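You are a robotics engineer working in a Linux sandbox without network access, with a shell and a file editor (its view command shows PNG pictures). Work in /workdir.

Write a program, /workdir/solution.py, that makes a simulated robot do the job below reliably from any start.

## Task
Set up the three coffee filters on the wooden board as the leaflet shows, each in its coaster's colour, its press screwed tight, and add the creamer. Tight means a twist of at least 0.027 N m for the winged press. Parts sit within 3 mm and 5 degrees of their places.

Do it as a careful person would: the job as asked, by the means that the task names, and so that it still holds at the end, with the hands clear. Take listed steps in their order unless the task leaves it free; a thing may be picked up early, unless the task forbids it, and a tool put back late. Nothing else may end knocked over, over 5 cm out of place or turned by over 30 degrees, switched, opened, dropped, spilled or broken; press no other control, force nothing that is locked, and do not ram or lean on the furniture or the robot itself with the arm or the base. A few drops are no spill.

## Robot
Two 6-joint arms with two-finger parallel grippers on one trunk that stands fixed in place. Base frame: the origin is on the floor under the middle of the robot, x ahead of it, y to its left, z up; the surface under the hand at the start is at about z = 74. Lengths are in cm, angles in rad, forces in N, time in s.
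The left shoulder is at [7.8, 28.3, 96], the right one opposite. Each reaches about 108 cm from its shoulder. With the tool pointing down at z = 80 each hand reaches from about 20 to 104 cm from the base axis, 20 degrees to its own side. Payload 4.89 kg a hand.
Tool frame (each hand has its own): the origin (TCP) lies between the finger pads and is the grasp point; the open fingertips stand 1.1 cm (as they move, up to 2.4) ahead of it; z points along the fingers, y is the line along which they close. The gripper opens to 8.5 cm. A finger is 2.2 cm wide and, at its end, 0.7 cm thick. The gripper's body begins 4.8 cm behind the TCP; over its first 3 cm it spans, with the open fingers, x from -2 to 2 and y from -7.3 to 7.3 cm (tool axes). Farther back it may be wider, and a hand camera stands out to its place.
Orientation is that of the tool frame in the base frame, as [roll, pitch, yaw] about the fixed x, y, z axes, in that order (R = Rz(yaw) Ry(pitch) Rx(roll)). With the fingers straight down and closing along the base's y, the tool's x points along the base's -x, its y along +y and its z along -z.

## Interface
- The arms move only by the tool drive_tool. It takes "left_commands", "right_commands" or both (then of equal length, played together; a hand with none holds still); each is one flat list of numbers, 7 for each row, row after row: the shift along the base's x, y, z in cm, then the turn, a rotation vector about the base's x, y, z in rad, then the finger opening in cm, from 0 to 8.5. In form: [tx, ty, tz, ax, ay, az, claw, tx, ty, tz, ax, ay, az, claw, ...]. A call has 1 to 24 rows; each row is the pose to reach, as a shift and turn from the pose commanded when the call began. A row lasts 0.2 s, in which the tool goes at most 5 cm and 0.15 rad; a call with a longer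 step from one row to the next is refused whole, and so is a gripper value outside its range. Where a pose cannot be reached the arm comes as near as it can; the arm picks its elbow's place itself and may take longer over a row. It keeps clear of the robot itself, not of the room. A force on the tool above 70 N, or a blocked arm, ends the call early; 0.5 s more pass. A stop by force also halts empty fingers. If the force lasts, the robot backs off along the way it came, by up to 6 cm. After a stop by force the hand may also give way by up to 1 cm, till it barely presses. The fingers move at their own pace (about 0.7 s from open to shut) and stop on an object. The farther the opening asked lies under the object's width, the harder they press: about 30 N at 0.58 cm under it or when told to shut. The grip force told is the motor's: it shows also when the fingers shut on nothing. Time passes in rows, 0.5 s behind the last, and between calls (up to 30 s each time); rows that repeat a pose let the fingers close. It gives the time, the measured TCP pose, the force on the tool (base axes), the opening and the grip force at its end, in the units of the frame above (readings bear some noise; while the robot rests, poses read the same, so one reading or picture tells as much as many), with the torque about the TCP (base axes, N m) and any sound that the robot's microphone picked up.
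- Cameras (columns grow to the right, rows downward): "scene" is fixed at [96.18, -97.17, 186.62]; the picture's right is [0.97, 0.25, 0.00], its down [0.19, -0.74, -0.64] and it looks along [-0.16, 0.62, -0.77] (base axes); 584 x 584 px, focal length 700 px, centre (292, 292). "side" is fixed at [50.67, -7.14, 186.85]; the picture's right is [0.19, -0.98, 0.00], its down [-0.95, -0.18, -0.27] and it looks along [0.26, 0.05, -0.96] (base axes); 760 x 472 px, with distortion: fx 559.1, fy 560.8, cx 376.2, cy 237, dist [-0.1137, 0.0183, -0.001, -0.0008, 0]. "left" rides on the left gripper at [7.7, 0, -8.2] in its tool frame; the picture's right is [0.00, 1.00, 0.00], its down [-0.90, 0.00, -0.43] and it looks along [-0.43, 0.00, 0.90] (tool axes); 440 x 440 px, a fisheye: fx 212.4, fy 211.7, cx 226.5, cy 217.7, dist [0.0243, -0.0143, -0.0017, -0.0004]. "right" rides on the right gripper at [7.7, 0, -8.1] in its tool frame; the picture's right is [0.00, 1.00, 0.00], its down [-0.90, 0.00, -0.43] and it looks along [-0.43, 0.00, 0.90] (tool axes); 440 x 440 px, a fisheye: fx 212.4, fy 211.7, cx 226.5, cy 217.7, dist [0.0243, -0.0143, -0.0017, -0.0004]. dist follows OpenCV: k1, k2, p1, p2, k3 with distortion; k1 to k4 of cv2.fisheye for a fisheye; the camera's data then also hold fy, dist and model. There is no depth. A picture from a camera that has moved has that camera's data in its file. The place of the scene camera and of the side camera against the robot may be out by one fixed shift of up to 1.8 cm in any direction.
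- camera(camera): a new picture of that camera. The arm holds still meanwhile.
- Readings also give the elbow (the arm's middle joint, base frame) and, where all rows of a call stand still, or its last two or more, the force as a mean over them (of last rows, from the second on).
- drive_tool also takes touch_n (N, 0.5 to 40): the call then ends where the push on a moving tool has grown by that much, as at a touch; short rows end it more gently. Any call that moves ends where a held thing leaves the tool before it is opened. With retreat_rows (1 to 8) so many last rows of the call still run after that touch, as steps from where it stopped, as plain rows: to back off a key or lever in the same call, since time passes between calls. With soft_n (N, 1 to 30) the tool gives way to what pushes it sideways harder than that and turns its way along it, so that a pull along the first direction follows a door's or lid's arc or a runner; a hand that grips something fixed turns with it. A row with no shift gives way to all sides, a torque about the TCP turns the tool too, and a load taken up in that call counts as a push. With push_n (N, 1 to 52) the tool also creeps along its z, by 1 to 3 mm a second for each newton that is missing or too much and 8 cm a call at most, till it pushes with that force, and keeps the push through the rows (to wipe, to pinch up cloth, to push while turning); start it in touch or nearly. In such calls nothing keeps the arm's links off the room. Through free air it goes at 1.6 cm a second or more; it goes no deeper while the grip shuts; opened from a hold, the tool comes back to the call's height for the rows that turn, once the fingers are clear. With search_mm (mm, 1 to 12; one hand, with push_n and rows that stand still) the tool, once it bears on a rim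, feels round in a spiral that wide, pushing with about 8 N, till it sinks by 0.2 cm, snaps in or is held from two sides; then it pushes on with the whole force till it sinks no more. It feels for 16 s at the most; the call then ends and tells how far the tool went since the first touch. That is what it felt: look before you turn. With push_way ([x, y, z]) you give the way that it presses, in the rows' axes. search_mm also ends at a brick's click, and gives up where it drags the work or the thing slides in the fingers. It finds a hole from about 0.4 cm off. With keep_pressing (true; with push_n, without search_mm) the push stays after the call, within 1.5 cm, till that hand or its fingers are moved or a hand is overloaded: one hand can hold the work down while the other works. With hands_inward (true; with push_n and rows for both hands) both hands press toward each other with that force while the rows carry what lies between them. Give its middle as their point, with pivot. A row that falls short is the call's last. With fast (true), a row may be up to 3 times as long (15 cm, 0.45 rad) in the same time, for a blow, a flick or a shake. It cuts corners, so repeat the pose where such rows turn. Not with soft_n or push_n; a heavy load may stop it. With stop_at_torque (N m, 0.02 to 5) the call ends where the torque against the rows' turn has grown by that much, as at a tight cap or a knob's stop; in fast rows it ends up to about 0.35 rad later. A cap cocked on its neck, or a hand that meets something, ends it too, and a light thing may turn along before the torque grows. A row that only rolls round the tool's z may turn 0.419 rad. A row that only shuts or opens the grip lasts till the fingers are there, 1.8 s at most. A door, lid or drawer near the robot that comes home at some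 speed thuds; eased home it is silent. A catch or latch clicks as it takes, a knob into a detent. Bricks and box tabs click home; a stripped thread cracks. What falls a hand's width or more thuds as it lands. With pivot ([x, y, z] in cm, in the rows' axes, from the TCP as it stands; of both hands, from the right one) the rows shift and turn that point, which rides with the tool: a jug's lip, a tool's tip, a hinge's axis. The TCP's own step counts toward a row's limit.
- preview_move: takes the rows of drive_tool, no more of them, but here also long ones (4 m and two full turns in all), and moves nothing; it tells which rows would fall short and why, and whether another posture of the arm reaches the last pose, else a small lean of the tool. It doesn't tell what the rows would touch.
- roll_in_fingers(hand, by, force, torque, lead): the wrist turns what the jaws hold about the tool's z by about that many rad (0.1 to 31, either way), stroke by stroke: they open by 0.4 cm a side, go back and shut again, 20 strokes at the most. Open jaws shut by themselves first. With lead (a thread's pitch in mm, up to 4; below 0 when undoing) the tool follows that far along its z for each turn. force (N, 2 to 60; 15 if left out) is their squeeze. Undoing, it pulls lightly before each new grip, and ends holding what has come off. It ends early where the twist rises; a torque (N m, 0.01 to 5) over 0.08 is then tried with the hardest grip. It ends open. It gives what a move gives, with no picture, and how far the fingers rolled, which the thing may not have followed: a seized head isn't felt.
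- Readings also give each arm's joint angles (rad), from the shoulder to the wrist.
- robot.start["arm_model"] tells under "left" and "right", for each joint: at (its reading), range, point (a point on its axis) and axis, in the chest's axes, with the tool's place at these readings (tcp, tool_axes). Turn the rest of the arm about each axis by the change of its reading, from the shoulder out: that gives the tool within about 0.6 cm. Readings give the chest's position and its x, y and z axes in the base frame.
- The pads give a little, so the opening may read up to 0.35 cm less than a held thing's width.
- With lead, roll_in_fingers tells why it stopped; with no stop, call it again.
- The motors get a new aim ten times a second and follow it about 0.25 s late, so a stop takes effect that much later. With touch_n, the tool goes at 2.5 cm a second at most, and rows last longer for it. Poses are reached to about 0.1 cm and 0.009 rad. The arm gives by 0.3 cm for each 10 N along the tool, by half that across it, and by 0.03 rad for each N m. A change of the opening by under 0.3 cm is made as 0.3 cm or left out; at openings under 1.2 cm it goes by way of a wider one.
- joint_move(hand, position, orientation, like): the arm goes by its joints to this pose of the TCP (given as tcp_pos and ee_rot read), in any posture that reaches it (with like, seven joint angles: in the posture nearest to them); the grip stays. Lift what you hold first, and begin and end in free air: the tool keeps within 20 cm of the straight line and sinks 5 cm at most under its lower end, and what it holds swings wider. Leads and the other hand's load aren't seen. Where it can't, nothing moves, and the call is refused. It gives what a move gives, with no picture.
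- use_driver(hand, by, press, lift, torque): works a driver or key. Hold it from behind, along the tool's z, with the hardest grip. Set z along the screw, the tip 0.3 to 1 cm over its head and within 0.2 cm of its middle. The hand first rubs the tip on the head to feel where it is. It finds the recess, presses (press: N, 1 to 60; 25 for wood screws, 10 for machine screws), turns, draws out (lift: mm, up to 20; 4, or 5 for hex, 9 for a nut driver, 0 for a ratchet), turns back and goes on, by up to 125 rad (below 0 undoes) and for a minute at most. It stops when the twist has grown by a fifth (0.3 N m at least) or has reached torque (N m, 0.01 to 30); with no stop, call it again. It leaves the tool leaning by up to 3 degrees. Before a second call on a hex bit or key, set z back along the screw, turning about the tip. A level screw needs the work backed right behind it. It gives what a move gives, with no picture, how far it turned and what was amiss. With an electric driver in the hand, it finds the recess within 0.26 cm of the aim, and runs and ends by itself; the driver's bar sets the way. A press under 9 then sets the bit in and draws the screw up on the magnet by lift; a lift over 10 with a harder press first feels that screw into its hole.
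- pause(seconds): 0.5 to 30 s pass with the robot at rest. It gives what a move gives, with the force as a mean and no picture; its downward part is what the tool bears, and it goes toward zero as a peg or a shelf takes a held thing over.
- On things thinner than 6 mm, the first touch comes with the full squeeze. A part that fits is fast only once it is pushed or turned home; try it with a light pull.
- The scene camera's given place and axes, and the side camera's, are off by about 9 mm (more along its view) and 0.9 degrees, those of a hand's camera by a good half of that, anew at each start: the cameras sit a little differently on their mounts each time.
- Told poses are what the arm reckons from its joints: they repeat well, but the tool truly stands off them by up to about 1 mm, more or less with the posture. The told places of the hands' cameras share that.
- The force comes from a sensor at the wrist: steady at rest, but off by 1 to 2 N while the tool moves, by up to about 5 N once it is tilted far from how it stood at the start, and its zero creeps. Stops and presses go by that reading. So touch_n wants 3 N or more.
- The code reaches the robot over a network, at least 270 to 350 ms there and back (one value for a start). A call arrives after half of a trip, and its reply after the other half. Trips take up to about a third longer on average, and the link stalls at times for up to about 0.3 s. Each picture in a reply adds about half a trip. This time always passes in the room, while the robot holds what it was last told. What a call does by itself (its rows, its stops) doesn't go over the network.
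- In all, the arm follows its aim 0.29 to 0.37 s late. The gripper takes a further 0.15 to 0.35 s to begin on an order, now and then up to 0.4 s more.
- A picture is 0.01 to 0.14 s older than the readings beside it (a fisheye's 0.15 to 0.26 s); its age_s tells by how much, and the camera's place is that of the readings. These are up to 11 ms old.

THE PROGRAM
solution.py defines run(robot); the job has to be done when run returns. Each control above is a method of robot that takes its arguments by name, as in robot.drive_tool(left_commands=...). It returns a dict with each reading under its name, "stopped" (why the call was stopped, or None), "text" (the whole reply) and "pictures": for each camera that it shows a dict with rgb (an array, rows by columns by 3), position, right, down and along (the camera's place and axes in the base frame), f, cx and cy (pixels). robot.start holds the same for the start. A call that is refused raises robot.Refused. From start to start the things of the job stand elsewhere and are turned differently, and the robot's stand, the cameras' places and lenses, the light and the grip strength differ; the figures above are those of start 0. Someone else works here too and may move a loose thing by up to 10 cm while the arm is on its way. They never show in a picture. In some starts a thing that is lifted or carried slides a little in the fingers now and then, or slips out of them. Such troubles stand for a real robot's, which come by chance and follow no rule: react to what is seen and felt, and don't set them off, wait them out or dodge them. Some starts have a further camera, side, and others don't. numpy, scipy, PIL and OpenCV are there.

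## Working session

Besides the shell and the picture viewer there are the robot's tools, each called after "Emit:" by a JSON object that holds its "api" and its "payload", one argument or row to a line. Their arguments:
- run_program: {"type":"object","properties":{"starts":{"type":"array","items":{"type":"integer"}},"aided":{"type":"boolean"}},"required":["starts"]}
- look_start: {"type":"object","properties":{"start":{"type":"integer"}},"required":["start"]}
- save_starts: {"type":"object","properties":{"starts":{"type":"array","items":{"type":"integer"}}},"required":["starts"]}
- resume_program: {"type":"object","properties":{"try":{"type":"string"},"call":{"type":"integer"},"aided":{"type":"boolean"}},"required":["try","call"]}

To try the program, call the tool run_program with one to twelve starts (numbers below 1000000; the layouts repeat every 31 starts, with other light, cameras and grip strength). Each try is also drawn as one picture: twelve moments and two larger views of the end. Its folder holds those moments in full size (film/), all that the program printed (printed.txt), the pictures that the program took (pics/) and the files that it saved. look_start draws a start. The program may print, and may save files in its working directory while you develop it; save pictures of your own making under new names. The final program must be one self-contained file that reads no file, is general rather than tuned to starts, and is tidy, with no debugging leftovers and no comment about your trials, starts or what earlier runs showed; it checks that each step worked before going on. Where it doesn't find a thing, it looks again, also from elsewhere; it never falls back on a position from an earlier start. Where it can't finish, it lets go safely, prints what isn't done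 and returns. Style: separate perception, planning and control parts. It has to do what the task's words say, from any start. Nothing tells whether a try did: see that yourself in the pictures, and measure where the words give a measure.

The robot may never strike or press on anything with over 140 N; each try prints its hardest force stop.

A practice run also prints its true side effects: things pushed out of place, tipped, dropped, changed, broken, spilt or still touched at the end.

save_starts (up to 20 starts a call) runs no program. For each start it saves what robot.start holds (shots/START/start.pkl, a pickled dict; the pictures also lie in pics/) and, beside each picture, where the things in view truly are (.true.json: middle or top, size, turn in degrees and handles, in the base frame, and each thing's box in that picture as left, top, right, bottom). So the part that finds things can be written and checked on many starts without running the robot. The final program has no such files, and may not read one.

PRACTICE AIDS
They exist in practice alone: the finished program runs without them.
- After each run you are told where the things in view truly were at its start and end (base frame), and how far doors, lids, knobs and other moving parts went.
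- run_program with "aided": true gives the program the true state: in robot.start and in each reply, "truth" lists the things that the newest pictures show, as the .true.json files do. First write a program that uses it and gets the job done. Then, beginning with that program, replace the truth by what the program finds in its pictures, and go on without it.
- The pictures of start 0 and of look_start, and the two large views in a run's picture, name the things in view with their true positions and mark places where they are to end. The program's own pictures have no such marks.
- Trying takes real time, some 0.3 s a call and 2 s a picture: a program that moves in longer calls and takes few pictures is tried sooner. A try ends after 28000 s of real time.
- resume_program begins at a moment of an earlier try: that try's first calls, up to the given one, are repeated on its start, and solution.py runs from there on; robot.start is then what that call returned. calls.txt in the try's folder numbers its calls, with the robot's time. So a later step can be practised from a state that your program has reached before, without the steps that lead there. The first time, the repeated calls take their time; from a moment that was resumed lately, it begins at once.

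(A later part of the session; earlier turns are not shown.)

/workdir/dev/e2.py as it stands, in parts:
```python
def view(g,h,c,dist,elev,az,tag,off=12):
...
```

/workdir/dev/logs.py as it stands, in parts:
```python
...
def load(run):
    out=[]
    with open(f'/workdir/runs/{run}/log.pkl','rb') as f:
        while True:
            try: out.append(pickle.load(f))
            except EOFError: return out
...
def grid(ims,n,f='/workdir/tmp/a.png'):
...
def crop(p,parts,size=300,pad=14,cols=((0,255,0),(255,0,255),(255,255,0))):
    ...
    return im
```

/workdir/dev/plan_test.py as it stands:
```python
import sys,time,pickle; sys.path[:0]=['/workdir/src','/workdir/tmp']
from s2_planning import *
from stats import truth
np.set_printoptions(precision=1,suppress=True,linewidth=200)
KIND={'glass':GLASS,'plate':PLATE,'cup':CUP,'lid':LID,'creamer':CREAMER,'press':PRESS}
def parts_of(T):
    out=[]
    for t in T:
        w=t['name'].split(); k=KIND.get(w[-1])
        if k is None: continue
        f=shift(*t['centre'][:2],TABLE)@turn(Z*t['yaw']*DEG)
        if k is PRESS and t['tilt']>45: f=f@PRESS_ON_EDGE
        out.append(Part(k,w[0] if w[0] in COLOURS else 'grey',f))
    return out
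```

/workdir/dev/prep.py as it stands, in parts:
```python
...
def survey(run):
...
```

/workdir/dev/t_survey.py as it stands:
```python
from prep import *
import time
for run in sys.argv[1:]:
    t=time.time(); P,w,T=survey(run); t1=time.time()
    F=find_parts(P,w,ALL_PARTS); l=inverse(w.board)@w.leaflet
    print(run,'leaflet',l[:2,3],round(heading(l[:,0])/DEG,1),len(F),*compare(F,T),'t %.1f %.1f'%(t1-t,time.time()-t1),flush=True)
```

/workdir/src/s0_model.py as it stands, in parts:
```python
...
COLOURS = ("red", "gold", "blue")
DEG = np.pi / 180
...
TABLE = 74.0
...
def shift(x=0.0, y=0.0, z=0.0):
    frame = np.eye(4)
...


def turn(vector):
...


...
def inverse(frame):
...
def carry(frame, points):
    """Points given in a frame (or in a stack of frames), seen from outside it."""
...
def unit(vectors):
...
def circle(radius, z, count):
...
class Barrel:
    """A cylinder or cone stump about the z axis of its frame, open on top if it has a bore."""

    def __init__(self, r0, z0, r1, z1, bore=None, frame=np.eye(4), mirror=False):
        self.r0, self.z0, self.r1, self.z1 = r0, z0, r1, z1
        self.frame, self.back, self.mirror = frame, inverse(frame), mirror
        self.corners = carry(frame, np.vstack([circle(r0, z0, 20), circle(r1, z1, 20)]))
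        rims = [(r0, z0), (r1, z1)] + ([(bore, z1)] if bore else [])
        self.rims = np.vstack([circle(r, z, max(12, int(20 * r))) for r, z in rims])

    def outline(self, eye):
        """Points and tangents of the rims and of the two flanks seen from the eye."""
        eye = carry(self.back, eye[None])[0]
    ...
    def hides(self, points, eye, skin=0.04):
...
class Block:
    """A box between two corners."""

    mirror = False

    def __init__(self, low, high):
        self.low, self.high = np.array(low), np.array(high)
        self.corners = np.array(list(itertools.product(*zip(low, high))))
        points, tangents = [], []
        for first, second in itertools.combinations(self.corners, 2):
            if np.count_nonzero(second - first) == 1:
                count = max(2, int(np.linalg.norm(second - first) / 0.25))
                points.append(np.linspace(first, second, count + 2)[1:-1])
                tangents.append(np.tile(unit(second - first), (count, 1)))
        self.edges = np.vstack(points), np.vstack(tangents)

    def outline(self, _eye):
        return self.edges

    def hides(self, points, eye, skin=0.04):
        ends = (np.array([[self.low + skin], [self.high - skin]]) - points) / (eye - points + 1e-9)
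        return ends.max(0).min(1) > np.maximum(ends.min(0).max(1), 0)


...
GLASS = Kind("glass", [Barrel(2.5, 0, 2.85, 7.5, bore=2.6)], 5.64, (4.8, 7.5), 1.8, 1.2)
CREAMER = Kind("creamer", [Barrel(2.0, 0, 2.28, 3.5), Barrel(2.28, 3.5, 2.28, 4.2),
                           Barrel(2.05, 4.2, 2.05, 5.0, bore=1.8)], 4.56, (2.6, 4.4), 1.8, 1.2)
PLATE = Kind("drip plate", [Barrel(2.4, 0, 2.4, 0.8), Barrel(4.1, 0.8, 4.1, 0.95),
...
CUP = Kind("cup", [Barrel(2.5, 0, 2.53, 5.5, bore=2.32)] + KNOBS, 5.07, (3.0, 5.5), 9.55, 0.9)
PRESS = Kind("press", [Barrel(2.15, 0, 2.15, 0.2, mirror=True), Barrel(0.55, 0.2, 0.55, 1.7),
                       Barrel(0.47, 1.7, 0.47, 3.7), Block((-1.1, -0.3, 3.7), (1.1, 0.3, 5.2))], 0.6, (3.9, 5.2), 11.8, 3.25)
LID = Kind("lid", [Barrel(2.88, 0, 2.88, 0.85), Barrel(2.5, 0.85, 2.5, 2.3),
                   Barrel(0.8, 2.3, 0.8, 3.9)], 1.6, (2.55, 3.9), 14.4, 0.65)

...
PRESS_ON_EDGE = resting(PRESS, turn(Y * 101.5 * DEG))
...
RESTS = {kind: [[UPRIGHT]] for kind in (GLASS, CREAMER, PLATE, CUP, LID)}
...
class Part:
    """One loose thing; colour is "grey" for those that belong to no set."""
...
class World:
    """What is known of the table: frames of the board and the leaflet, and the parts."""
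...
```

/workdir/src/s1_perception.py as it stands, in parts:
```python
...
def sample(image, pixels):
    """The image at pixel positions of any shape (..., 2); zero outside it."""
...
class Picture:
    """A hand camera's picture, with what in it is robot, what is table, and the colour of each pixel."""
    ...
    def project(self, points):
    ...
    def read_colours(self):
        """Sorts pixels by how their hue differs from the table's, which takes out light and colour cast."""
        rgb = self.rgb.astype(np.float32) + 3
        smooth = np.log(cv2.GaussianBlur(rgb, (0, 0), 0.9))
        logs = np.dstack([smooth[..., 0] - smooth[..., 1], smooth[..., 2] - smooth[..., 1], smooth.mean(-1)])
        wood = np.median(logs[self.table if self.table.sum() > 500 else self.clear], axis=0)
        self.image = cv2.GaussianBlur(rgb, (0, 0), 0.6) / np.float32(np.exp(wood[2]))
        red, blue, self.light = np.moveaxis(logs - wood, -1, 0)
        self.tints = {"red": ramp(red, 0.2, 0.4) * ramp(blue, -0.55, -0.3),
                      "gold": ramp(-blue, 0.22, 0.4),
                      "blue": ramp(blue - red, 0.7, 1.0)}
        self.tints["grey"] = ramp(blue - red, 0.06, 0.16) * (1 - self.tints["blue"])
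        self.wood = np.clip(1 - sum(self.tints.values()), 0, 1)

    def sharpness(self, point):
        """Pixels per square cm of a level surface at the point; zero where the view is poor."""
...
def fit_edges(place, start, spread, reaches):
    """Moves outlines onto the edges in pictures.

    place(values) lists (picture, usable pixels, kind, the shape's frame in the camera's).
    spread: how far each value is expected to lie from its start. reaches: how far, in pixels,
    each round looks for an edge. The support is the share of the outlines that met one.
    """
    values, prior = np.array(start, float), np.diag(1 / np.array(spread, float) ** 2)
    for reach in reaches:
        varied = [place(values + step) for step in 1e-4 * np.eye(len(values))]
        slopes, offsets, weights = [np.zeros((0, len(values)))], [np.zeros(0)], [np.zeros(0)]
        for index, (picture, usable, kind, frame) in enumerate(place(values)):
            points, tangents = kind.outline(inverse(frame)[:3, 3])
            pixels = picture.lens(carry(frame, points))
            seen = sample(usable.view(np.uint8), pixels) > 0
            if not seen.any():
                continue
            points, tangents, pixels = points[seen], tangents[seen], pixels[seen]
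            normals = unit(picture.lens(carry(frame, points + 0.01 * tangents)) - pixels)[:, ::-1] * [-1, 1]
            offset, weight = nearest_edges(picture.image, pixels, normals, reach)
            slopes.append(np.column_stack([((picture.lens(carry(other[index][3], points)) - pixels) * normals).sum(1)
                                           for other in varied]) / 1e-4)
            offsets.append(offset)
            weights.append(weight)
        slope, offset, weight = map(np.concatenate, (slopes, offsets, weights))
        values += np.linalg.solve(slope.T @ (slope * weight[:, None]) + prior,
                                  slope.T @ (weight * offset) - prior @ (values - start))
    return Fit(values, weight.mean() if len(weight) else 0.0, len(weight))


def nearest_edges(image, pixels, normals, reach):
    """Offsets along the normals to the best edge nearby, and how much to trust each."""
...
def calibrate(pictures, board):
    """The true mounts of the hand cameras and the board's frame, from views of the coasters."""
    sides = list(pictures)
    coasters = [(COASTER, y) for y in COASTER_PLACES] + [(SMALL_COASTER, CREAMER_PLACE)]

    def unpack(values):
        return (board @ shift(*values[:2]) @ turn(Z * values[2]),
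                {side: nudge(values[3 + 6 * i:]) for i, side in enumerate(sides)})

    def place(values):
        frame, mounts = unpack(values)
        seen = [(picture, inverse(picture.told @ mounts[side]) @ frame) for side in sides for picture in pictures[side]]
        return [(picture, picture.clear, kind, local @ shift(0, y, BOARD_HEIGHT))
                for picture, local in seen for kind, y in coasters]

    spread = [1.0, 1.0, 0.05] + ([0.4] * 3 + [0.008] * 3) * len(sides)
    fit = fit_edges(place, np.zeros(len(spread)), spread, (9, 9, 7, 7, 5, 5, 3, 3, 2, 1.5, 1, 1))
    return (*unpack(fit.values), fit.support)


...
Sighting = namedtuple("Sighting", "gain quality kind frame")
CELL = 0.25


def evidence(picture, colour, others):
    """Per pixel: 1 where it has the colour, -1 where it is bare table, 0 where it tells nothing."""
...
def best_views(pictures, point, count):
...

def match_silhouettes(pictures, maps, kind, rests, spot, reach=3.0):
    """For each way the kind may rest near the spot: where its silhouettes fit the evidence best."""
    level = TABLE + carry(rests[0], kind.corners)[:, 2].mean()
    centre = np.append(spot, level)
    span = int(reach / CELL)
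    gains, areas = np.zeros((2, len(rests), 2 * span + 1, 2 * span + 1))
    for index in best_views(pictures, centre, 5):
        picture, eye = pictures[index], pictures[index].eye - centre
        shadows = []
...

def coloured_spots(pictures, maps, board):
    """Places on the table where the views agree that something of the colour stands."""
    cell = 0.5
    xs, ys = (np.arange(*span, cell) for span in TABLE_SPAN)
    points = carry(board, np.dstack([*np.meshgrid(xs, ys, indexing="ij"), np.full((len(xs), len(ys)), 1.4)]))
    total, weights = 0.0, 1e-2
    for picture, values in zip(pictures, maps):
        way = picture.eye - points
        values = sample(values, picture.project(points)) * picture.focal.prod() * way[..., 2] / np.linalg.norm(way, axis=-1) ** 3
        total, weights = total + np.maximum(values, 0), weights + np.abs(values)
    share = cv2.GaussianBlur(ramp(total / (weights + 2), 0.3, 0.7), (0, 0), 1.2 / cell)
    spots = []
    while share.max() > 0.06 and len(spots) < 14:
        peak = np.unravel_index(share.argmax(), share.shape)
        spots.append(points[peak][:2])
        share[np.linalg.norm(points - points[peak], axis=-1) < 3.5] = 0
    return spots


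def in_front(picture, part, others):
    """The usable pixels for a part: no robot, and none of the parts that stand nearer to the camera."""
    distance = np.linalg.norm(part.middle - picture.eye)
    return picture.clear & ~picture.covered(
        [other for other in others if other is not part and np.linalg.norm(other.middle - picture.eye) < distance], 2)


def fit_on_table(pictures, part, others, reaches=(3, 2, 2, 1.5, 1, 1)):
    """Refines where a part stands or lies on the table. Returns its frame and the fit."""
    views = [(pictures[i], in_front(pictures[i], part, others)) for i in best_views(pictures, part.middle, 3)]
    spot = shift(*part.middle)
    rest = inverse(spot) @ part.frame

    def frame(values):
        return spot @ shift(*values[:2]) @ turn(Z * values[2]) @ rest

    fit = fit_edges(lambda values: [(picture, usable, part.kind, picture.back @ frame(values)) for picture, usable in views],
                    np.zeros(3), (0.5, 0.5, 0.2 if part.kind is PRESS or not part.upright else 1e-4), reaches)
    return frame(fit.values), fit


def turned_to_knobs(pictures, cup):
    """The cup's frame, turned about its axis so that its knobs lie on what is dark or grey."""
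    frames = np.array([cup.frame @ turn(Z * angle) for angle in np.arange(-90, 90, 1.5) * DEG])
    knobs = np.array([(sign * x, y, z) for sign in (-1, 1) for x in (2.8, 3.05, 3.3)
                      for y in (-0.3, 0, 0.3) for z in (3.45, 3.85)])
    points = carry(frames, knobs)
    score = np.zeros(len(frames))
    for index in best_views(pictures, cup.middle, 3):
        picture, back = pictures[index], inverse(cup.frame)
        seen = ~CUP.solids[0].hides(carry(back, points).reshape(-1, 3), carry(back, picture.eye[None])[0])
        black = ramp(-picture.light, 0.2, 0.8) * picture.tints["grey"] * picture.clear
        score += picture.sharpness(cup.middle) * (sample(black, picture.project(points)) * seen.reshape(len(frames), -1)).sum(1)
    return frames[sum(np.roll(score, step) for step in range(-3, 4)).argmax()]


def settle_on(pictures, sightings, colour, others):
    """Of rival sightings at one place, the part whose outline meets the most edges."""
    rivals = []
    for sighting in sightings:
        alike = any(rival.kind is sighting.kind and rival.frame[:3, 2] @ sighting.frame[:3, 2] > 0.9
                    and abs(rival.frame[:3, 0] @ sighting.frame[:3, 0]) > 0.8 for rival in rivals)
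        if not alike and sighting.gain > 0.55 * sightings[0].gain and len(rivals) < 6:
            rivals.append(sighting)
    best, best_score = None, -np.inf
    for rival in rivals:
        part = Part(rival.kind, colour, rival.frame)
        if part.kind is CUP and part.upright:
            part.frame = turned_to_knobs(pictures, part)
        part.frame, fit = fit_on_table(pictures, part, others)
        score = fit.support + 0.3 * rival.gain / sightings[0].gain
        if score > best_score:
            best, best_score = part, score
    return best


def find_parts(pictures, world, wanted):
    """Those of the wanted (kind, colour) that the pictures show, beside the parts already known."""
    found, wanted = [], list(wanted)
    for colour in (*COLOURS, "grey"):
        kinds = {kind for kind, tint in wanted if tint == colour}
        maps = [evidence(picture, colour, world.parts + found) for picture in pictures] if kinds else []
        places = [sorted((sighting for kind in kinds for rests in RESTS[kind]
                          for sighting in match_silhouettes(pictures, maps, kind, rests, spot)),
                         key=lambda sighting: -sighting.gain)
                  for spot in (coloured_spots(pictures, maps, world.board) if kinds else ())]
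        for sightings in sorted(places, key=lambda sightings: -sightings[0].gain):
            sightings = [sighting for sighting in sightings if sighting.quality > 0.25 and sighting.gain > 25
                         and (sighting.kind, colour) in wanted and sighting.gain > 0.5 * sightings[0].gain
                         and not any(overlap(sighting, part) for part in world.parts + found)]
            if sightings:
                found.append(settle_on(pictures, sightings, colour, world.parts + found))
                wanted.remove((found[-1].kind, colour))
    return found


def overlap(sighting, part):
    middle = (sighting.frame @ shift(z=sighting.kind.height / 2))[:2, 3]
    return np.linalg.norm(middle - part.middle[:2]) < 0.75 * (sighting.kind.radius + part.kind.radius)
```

View /workdir/tmp/a.png

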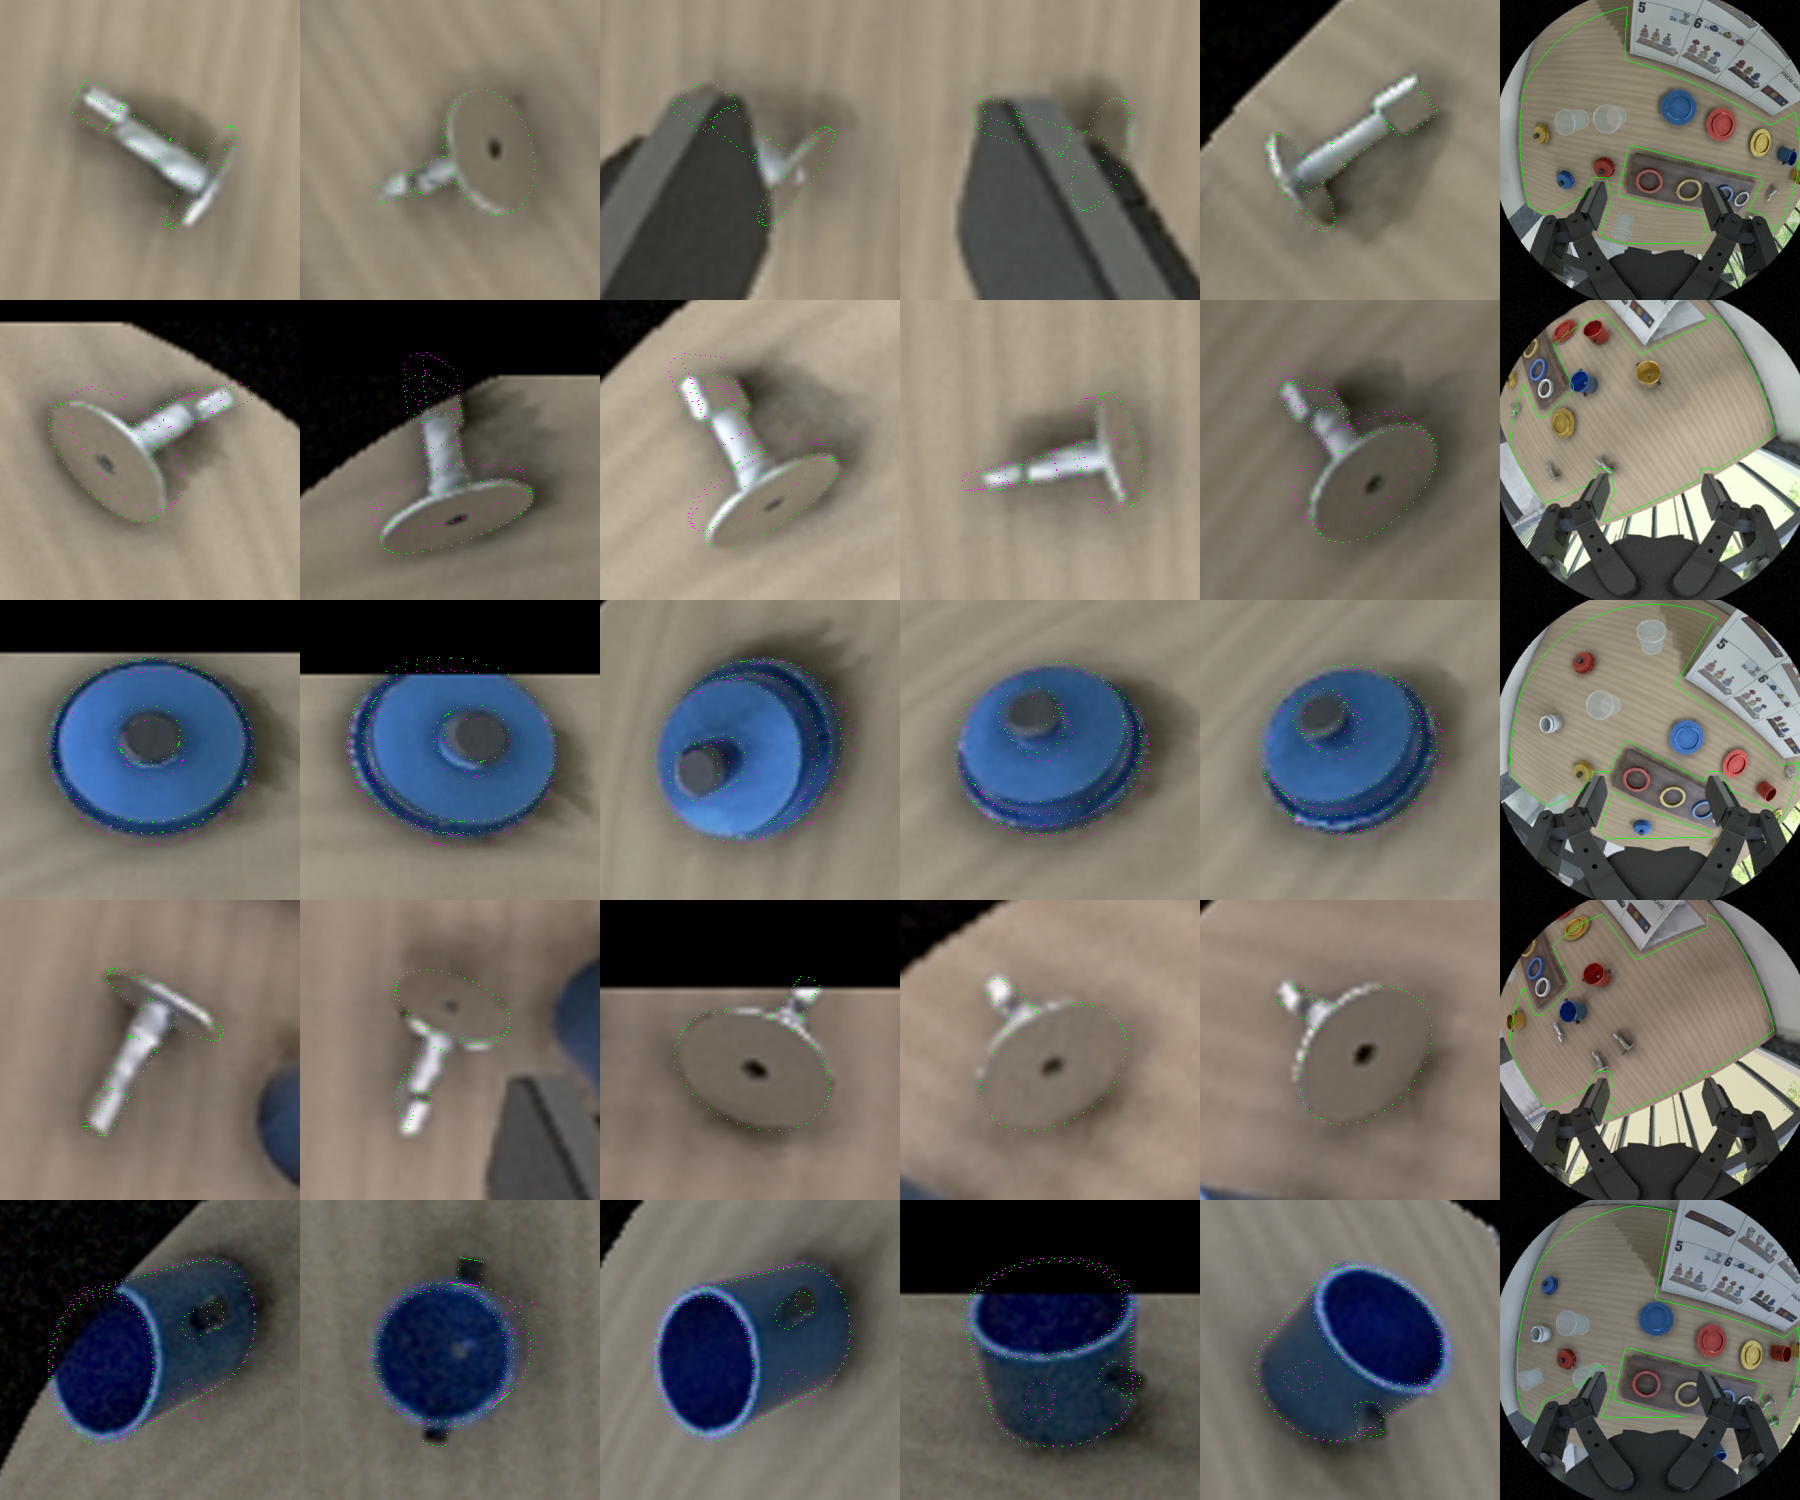

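```bash
cd /workdir/dev; rm -f ../tmp/a.png; cat > t3.py <<'E'
from prep import *
ims=[]
K,L=pickle.load(open('../tmp/KL.pkl','rb'))
def mk(d):
    w=World(); p=Picture(d,[],np.eye(4),w); return p
def big(p,parts,size=450): 
    return crop(p,parts,size,pad=10)
ims.append(big(mk(K[7]),[Part(LID,'gold',shift(58.2,3.7,74))]))
ims.append(big(mk(K[6]),[Part(LID,'gold',shift(58.2,3.7,74))]))
ims.append(big(mk(K[3]),[Part(PRESS,'grey',shift(68.3,-39.6,74)@turn(Z*148*DEG)@PRESS_ON_EDGE)]))
ims.append(big(mk(K[2]),[Part(PRESS,'grey',shift(68.3,-39.6,74)@turn(Z*148*DEG)@PRESS_ON_EDGE)]))
n=0
for run in ('013_start5','013_start2','013_start3','013_start7','013_start4'):
    P,w,T=survey(run)
    for t in T:
        if t.kind is CREAMER:
            V=sorted(range(19),key=lambda i:-P[i].sharpness(t.middle)*(np.linalg.norm((P[i].eye-t.middle)[:2])>12))
            ims.append(big(P[V[0]],[t]))
P,w,T=survey('013_start5')
for t in T:
    if t.kind is LID: ims.append(big(P[13 if t.colour=='blue' else best_views(P,t.middle,2)[0]],[t]))
grid(ims[:12],4)
E
python3 t3.py
```

```text
(no output)
```

View /workdir/tmp/a.png

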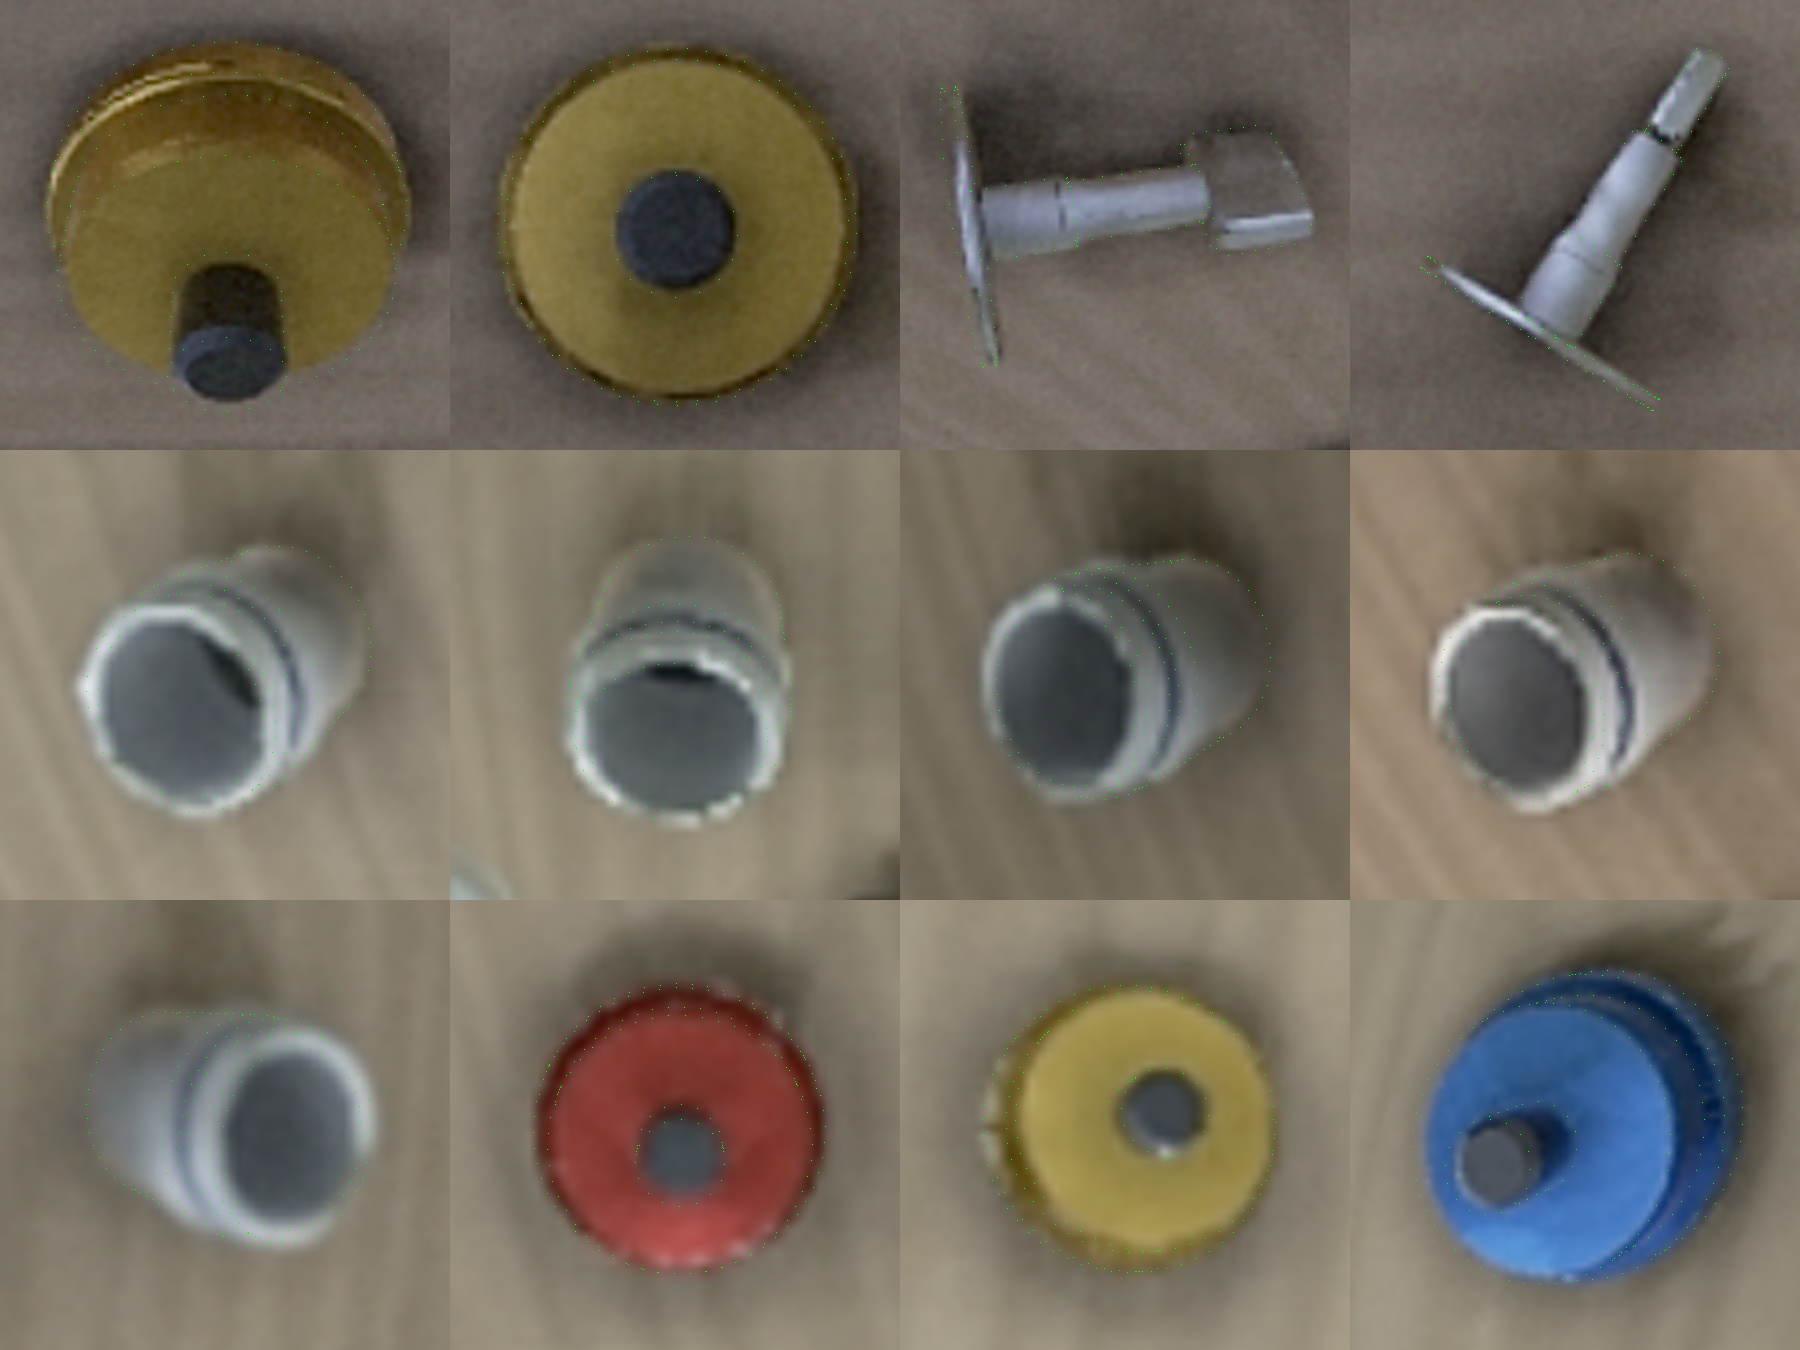

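```bash
cd /workdir; python3 - <<'E'
s=open('src/s0_model.py').read()
s=s.replace("bore=None, frame=np.eye(4), mirror=False):","bore=None, frame=np.eye(4)):").replace("self.frame, self.back, self.mirror = frame, inverse(frame), mirror","self.frame, self.back = frame, inverse(frame)")
s=s.replace("    mirror = False\n\n","").replace(", mirror=True","")
s=s.replace('''        self.corners = carry(frame, np.vstack([circle(r0, z0, 20), circle(r1, z1, 20)]))
''','''        self.corners = carry(frame, np.vstack([circle(r0, z0, 20), circle(r1, z1, 20)]))
        low, high = self.corners[:20], self.corners[20:]
        profile = [0 * low + low.mean(0), low, high, 0 * high + high.mean(0)]
        self.facets = np.vstack([np.stack([a, np.roll(a, -1, 0), np.roll(b, -1, 0), b], axis=1)
                                 for a, b in zip(profile, profile[1:])])
''')
s=s.replace('''        points, tangents = [], []
        for first''','''        self.facets = self.corners[[[0, 1, 3, 2], [4, 6, 7, 5], [0, 4, 5, 1], [2, 3, 7, 6], [0, 2, 6, 4], [1, 5, 7, 3]]]
        points, tangents = [], []
        for first''')
s=s.replace('''[Barrel(2.0, 0, 2.28, 3.5), Barrel(2.28, 3.5, 2.28, 4.2),
                           Barrel(2.05, 4.2, 2.05, 5.0, bore=1.8)], 4.56''','''[Barrel(2.0, 0, 2.05, 5.0, bore=1.8), Barrel(2.28, 3.4, 2.28, 4.2)],
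               4.56''')
s=s.replace('''[Barrel(2.88, 0, 2.88, 0.85), Barrel(2.5, 0.85, 2.5, 2.3),
                   Barrel(0.8, 2.3, 0.8, 3.9)]''','''[Barrel(2.88, 0, 2.88, 0.85), Barrel(2.6, 0.85, 2.42, 2.3),
                   Barrel(0.8, 2.3, 0.8, 3.6), Barrel(0.8, 3.6, 0.55, 3.9)]''')
open('src/s0_model.py','w').write(s)

s=open('src/s1_perception.py').read()
s=s.replace("reaches: how far, in pixels,\n    each round","reaches: how far, in cm,\n    each round")
s=s.replace("offset, weight = nearest_edges(picture.image, pixels, normals, reach)","scale = picture.focal[0] / np.linalg.norm(frame[:3, 3])\n            offset, weight = nearest_edges(picture.image, pixels, normals, max(0.9, reach * scale))")
s=s.replace("(9, 9, 7, 7, 5, 5, 3, 3, 2, 1.5, 1, 1))","(1.0, 1.0, 0.8, 0.8, 0.6, 0.6, 0.35, 0.35, 0.2, 0.15, 0.1, 0.1))")
s=s.replace("reaches=(3, 2, 2, 1.5, 1, 1)","reaches=(0.2, 0.15, 0.12, 0.08, 0.05)")
s=s.replace("        red, blue, self.light = np.moveaxis(logs - wood, -1, 0)\n","        self.hues = logs - wood\n        red, blue = self.hues[..., 0], self.hues[..., 1]\n")
a=s.index('def match_silhouettes'); b=s.index('def coloured_spots')
s=s[:a]+'''def template(kind, frame, eye, half):
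    """The silhouette that the eye sees on the level z = 0, in cells: 1 where it shows the thing's colour.

    A polished press mirrors the table in the faces that throw the view downwards; they are 2.
    """
    def cells(points):
        flat = eye + (points - eye) * eye[2] / np.maximum(eye[2] - points[..., 2:], 2.0)
        return np.round((flat[..., :2] / CELL + half) * 16).astype(np.int32)

    layers = np.zeros((2 * half + 1, 2 * half + 1), np.uint8)
    for solid in kind.solids if (eye - frame[:3, 3]) @ frame[:3, 2] > 0 else kind.solids[::-1]:
        cv2.fillConvexPoly(layers, cv2.convexHull(cells(carry(frame, solid.corners))), 1 + (kind is PRESS), shift=4)
        if kind is PRESS:
            facets = solid.facets @ frame[:3, :3].T + frame[:3, 3]
            normals = unit(np.cross(facets[:, 2] - facets[:, 0], facets[:, 3] - facets[:, 1]))
            sight = unit(eye - frame[:3, 3])
            facing = normals @ sight
            gleaming = (facing > 0) & (2 * facing * normals[:, 2] - sight[2] > 0.05)
            cv2.fillPoly(layers, list(cells(facets[gleaming])), 1, shift=4)
    return layers


def match_silhouettes(pictures, maps, kind, rests, spot, reach=3.0):
    """For each way the kind may rest near the spot: where its silhouettes fit the evidence best."""
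    corners = carry(rests[0], kind.corners)
    level = corners[:, 2].mean()
    centre, span = np.append(spot, TABLE + level), int(reach / CELL)
    gains, areas = np.zeros((2, len(rests), 2 * span + 1, 2 * span + 1))
    for index in best_views(pictures, centre, 4):
        picture, eye = pictures[index], pictures[index].eye - centre
        stretch = np.abs(corners[:, 2] - level).max() * (np.hypot(*eye[:2]) + 4) / max(eye[2] - level, 2.0)
        half = int(min(np.hypot(*corners[:, :2].T).max() + stretch + 0.5, 12) / CELL)
        steps = np.arange(-half - span, half + span + 1) * CELL
        patch = sample(maps[index], picture.project(centre + np.dstack(np.meshgrid(steps, steps, [0.0]))))
        mirrored = np.maximum(0.6 * patch, 0.06 * patch)
        weight = picture.sharpness(centre) * CELL ** 2
        for number, rest in enumerate(rests):
            layers = template(kind, shift(z=-level) @ rest, eye, half)
            for layer, values in ((1, patch), (2, mirrored))[:1 + (kind is PRESS)]:
                shape = (layers == layer).astype(np.float32)
                gains[number] += weight * cv2.matchTemplate(values, shape, cv2.TM_CCORR)
                areas[number] += weight * cv2.matchTemplate(np.abs(values), shape, cv2.TM_CCORR)
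    found = []
    for rest, gain, area in zip(rests, gains, areas):
        peak = np.unravel_index(gain.argmax(), gain.shape)
        top = np.argwhere(gain >= gain[peak] - 0.03 * abs(gain[peak]))
        middle = top[np.abs(top - peak).max(1) <= 3].mean(0)[::-1]
        frame = shift(*(spot + (middle - span) * CELL), TABLE) @ rest
        found.append(Sighting(gain[peak], gain[peak] / (area[peak] + 20), kind, frame))
    return found


'''+s[b:]
s=s.replace("CELL = 0.25\n","CELL = 0.2\n")
a=s.index("    spots = []\n    while share"); b=s.index("def in_front")
s=s[:a]+'''    peaks = np.argwhere((share >= cv2.dilate(share, np.ones((9, 9)))) & (share > 0.05))
    spots = []
    for peak in sorted(map(tuple, peaks), key=lambda peak: -share[peak]):
        if all(np.linalg.norm(points[peak][:2] - spot) > 2.5 for spot in spots):
            spots.append(points[peak][:2])
    return spots[:8]


'''+s[b:]
a=s.index("def turned_to_knobs"); b=s.index("def settle_on")
s=s[:a]+'''def turned_to_knobs(pictures, cup):
    """The cup's frame, turned about its axis to where its dark knobs stand out from what is beside them."""
    frames = np.array([cup.frame @ turn(Z * angle) for angle in np.arange(0, 360, 2) * DEG])
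    points = carry(frames, np.array(list(itertools.product((2.85, 3.1, 3.35), (-0.2, 0, 0.2), (3.5, 3.8)))))
    back, score = inverse(cup.frame), np.zeros(len(frames))
    for picture in (pictures[index] for index in best_views(pictures, cup.middle, 3)):
        pixels = picture.project(points)
        hidden = CUP.solids[0].hides(carry(back, points).reshape(-1, 3), carry(back, picture.eye[None])[0])
        seen = ~hidden.reshape(len(frames), -1) * sample(picture.clear.view(np.uint8), pixels)
        hues = sample(picture.hues, pixels)
        strange = np.hypot(hues[..., 0] + 0.15, hues[..., 1] - 0.2) + 0.7 * hues[..., 2]
        beside = np.minimum(np.roll(strange, 9, 0), np.roll(strange, -9, 0))
        score += np.sqrt(picture.sharpness(cup.middle)) * (np.clip(beside - strange, -0.1, 0.6) * seen).sum(1)
    return frames[sum(np.roll(score, step + half) for step in range(-2, 3) for half in (0, 90)).argmax()]


'''+s[b:]
a=s.index("def find_parts"); b=s.index("def overlap")
s=s[:a]+'''def find_parts(pictures, world, wanted):
    """Those of the wanted (kind, colour) that the pictures show, beside the parts already known.

    The presses come last: they are faint, and would be seen in any other grey thing.
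    """
    found, wanted = [], list(wanted)
    for colour, presses in [(colour, False) for colour in (*COLOURS, "grey")] + [("grey", True)]:
        progress = True
        while progress and (kinds := {kind for kind, tint in wanted if tint == colour and (kind is PRESS) == presses}):
            maps = [evidence(picture, colour, world.parts + found) for picture in pictures]
            places = [sorted((sighting for kind in kinds for rests in RESTS[kind]
                              for sighting in match_silhouettes(pictures, maps, kind, rests, spot)),
                             key=lambda sighting: -sighting.gain)
                      for spot in coloured_spots(pictures, maps, world.board)]
            progress = False
            for sightings in sorted(places, key=lambda sightings: -sightings[0].gain):
                sightings = [sighting for sighting in sightings
                             if sighting.quality > (0.3 if presses else 0.55) and (sighting.kind, colour) in wanted
                             and sighting.gain > max(25, 0.5 * sightings[0].gain)
                             and not any(overlap(sighting, part) for part in world.parts + found)]
                part = settle_on(pictures, sightings, colour, world.parts + found) if sightings else None
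                if part is not None:
                    found.append(part)
                    wanted.remove((part.kind, colour))
                    progress = True
    return found


'''+s[b:]
s=s.replace('''    best, best_score = None, -np.inf
    for rival in rivals:''','''    best, best_score = None, -np.inf
    for rival in rivals:''').replace('''        if score > best_score:
            best, best_score = part, score''','''        if fit.support > 0.25 and score > best_score:
            best, best_score = part, score
            best.note = (round(rival.gain), round(rival.quality, 2), round(fit.support, 2))  # build: drop''')
open('src/s1_perception.py','w').write(s)
s=open('dev/t_survey.py').read()
s+="    print('   ',{k.name:np.min([f.note for f in F if f.kind is k],0).tolist() for k in RESTS})\n"
open('dev/t_survey.py','w').write(s)
E
cd dev; export OMP_NUM_THREADS=1 OPENBLAS_NUM_THREADS=1; (python3 t_survey.py 013_start{1,2,3,4} > ../tmp/o1 2>&1 & python3 t_survey.py 013_start{5,6,7,8} > ../tmp/o2 2>&1; wait; cat ../tmp/o1 ../tmp/o2)
```

```text
013_start1 leaflet [21.4 -1.5] -3.4 16 [] 0.13 t 3.8 4.6
    {'glass': [4186.0, 0.95, 0.51], 'creamer': [2580.0, 0.93, 0.66], 'drip plate': [7594.0, 0.99, 0.69], 'cup': [2317.0, 0.77, 0.63], 'lid': [1501.0, 0.87, 0.51], 'press': [491.0, 0.82, 0.53]}
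013_start2 leaflet [26.5  2.2] -4.4 16 [] 0.27 t 2.8 4.1
    {'glass': [4479.0, 0.92, 0.53], 'creamer': [2386.0, 0.93, 0.67], 'drip plate': [6489.0, 0.98, 0.66], 'cup': [2041.0, 0.69, 0.61], 'lid': [2002.0, 0.78, 0.54], 'press': [295.0, 0.71, 0.48]}
013_start3 leaflet [25.7 -3.5] 3.7 16 [] 0.17 t 3.2 3.9
    {'glass': [4055.0, 0.95, 0.57], 'creamer': [2581.0, 0.94, 0.68], 'drip plate': [4489.0, 0.97, 0.68], 'cup': [2144.0, 0.68, 0.57], 'lid': [2455.0, 0.89, 0.61], 'press': [320.0, 0.73, 0.56]}
013_start4 leaflet [23.2 -2.9] 0.0 16 [] 0.18 t 3.3 4.2
    {'glass': [4348.0, 0.96, 0.43], 'creamer': [2591.0, 0.97, 0.57], 'drip plate': [6635.0, 0.98, 0.57], 'cup': [2408.0, 0.77, 0.62], 'lid': [1993.0, 0.78, 0.55], 'press': [339.0, 0.78, 0.52]}
013_start5 leaflet [25.6 -8.3] 1.2 16 [] 0.14 t 3.5 4.2
    {'glass': [3062.0, 0.94, 0.6], 'creamer': [2757.0, 0.93, 0.67], 'drip plate': [2866.0, 0.94, 0.73], 'cup': [2046.0, 0.63, 0.65], 'lid': [1932.0, 0.81, 0.64], 'press': [379.0, 0.78, 0.62]}
013_start6 leaflet [25.1 -5. ] 1.3 16 [] 0.15 t 2.8 4.0
    {'glass': [3207.0, 0.95, 0.53], 'creamer': [2373.0, 0.95, 0.64], 'drip plate': [4062.0, 0.97, 0.68], 'cup': [2302.0, 0.76, 0.63], 'lid': [2078.0, 0.88, 0.63], 'press': [401.0, 0.73, 0.53]}
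013_start7 leaflet [25.5 -9.1] -3.9 16 ['press [ 66.9 -38.1] off [-0.2  0.2] -0'] 0.31 t 3.4 4.5
    {'glass': [4437.0, 0.92, 0.53], 'creamer': [2473.0, 0.96, 0.71], 'drip plate': [7022.0, 0.98, 0.7], 'cup': [1954.0, 0.74, 0.59], 'lid': [2111.0, 0.8, 0.64], 'press': [363.0, 0.82, 0.5]}
013_start8 leaflet [23.1 -7.9] 4.4 16 [] 0.16 t 3.6 4.3
    {'glass': [3750.0, 0.95, 0.54], 'creamer': [2572.0, 0.96, 0.69], 'drip plate': [6175.0, 0.99, 0.64], 'cup': [2553.0, 0.77, 0.55], 'lid': [1748.0, 0.79, 0.62], 'press': [471.0, 0.8, 0.52]}
```

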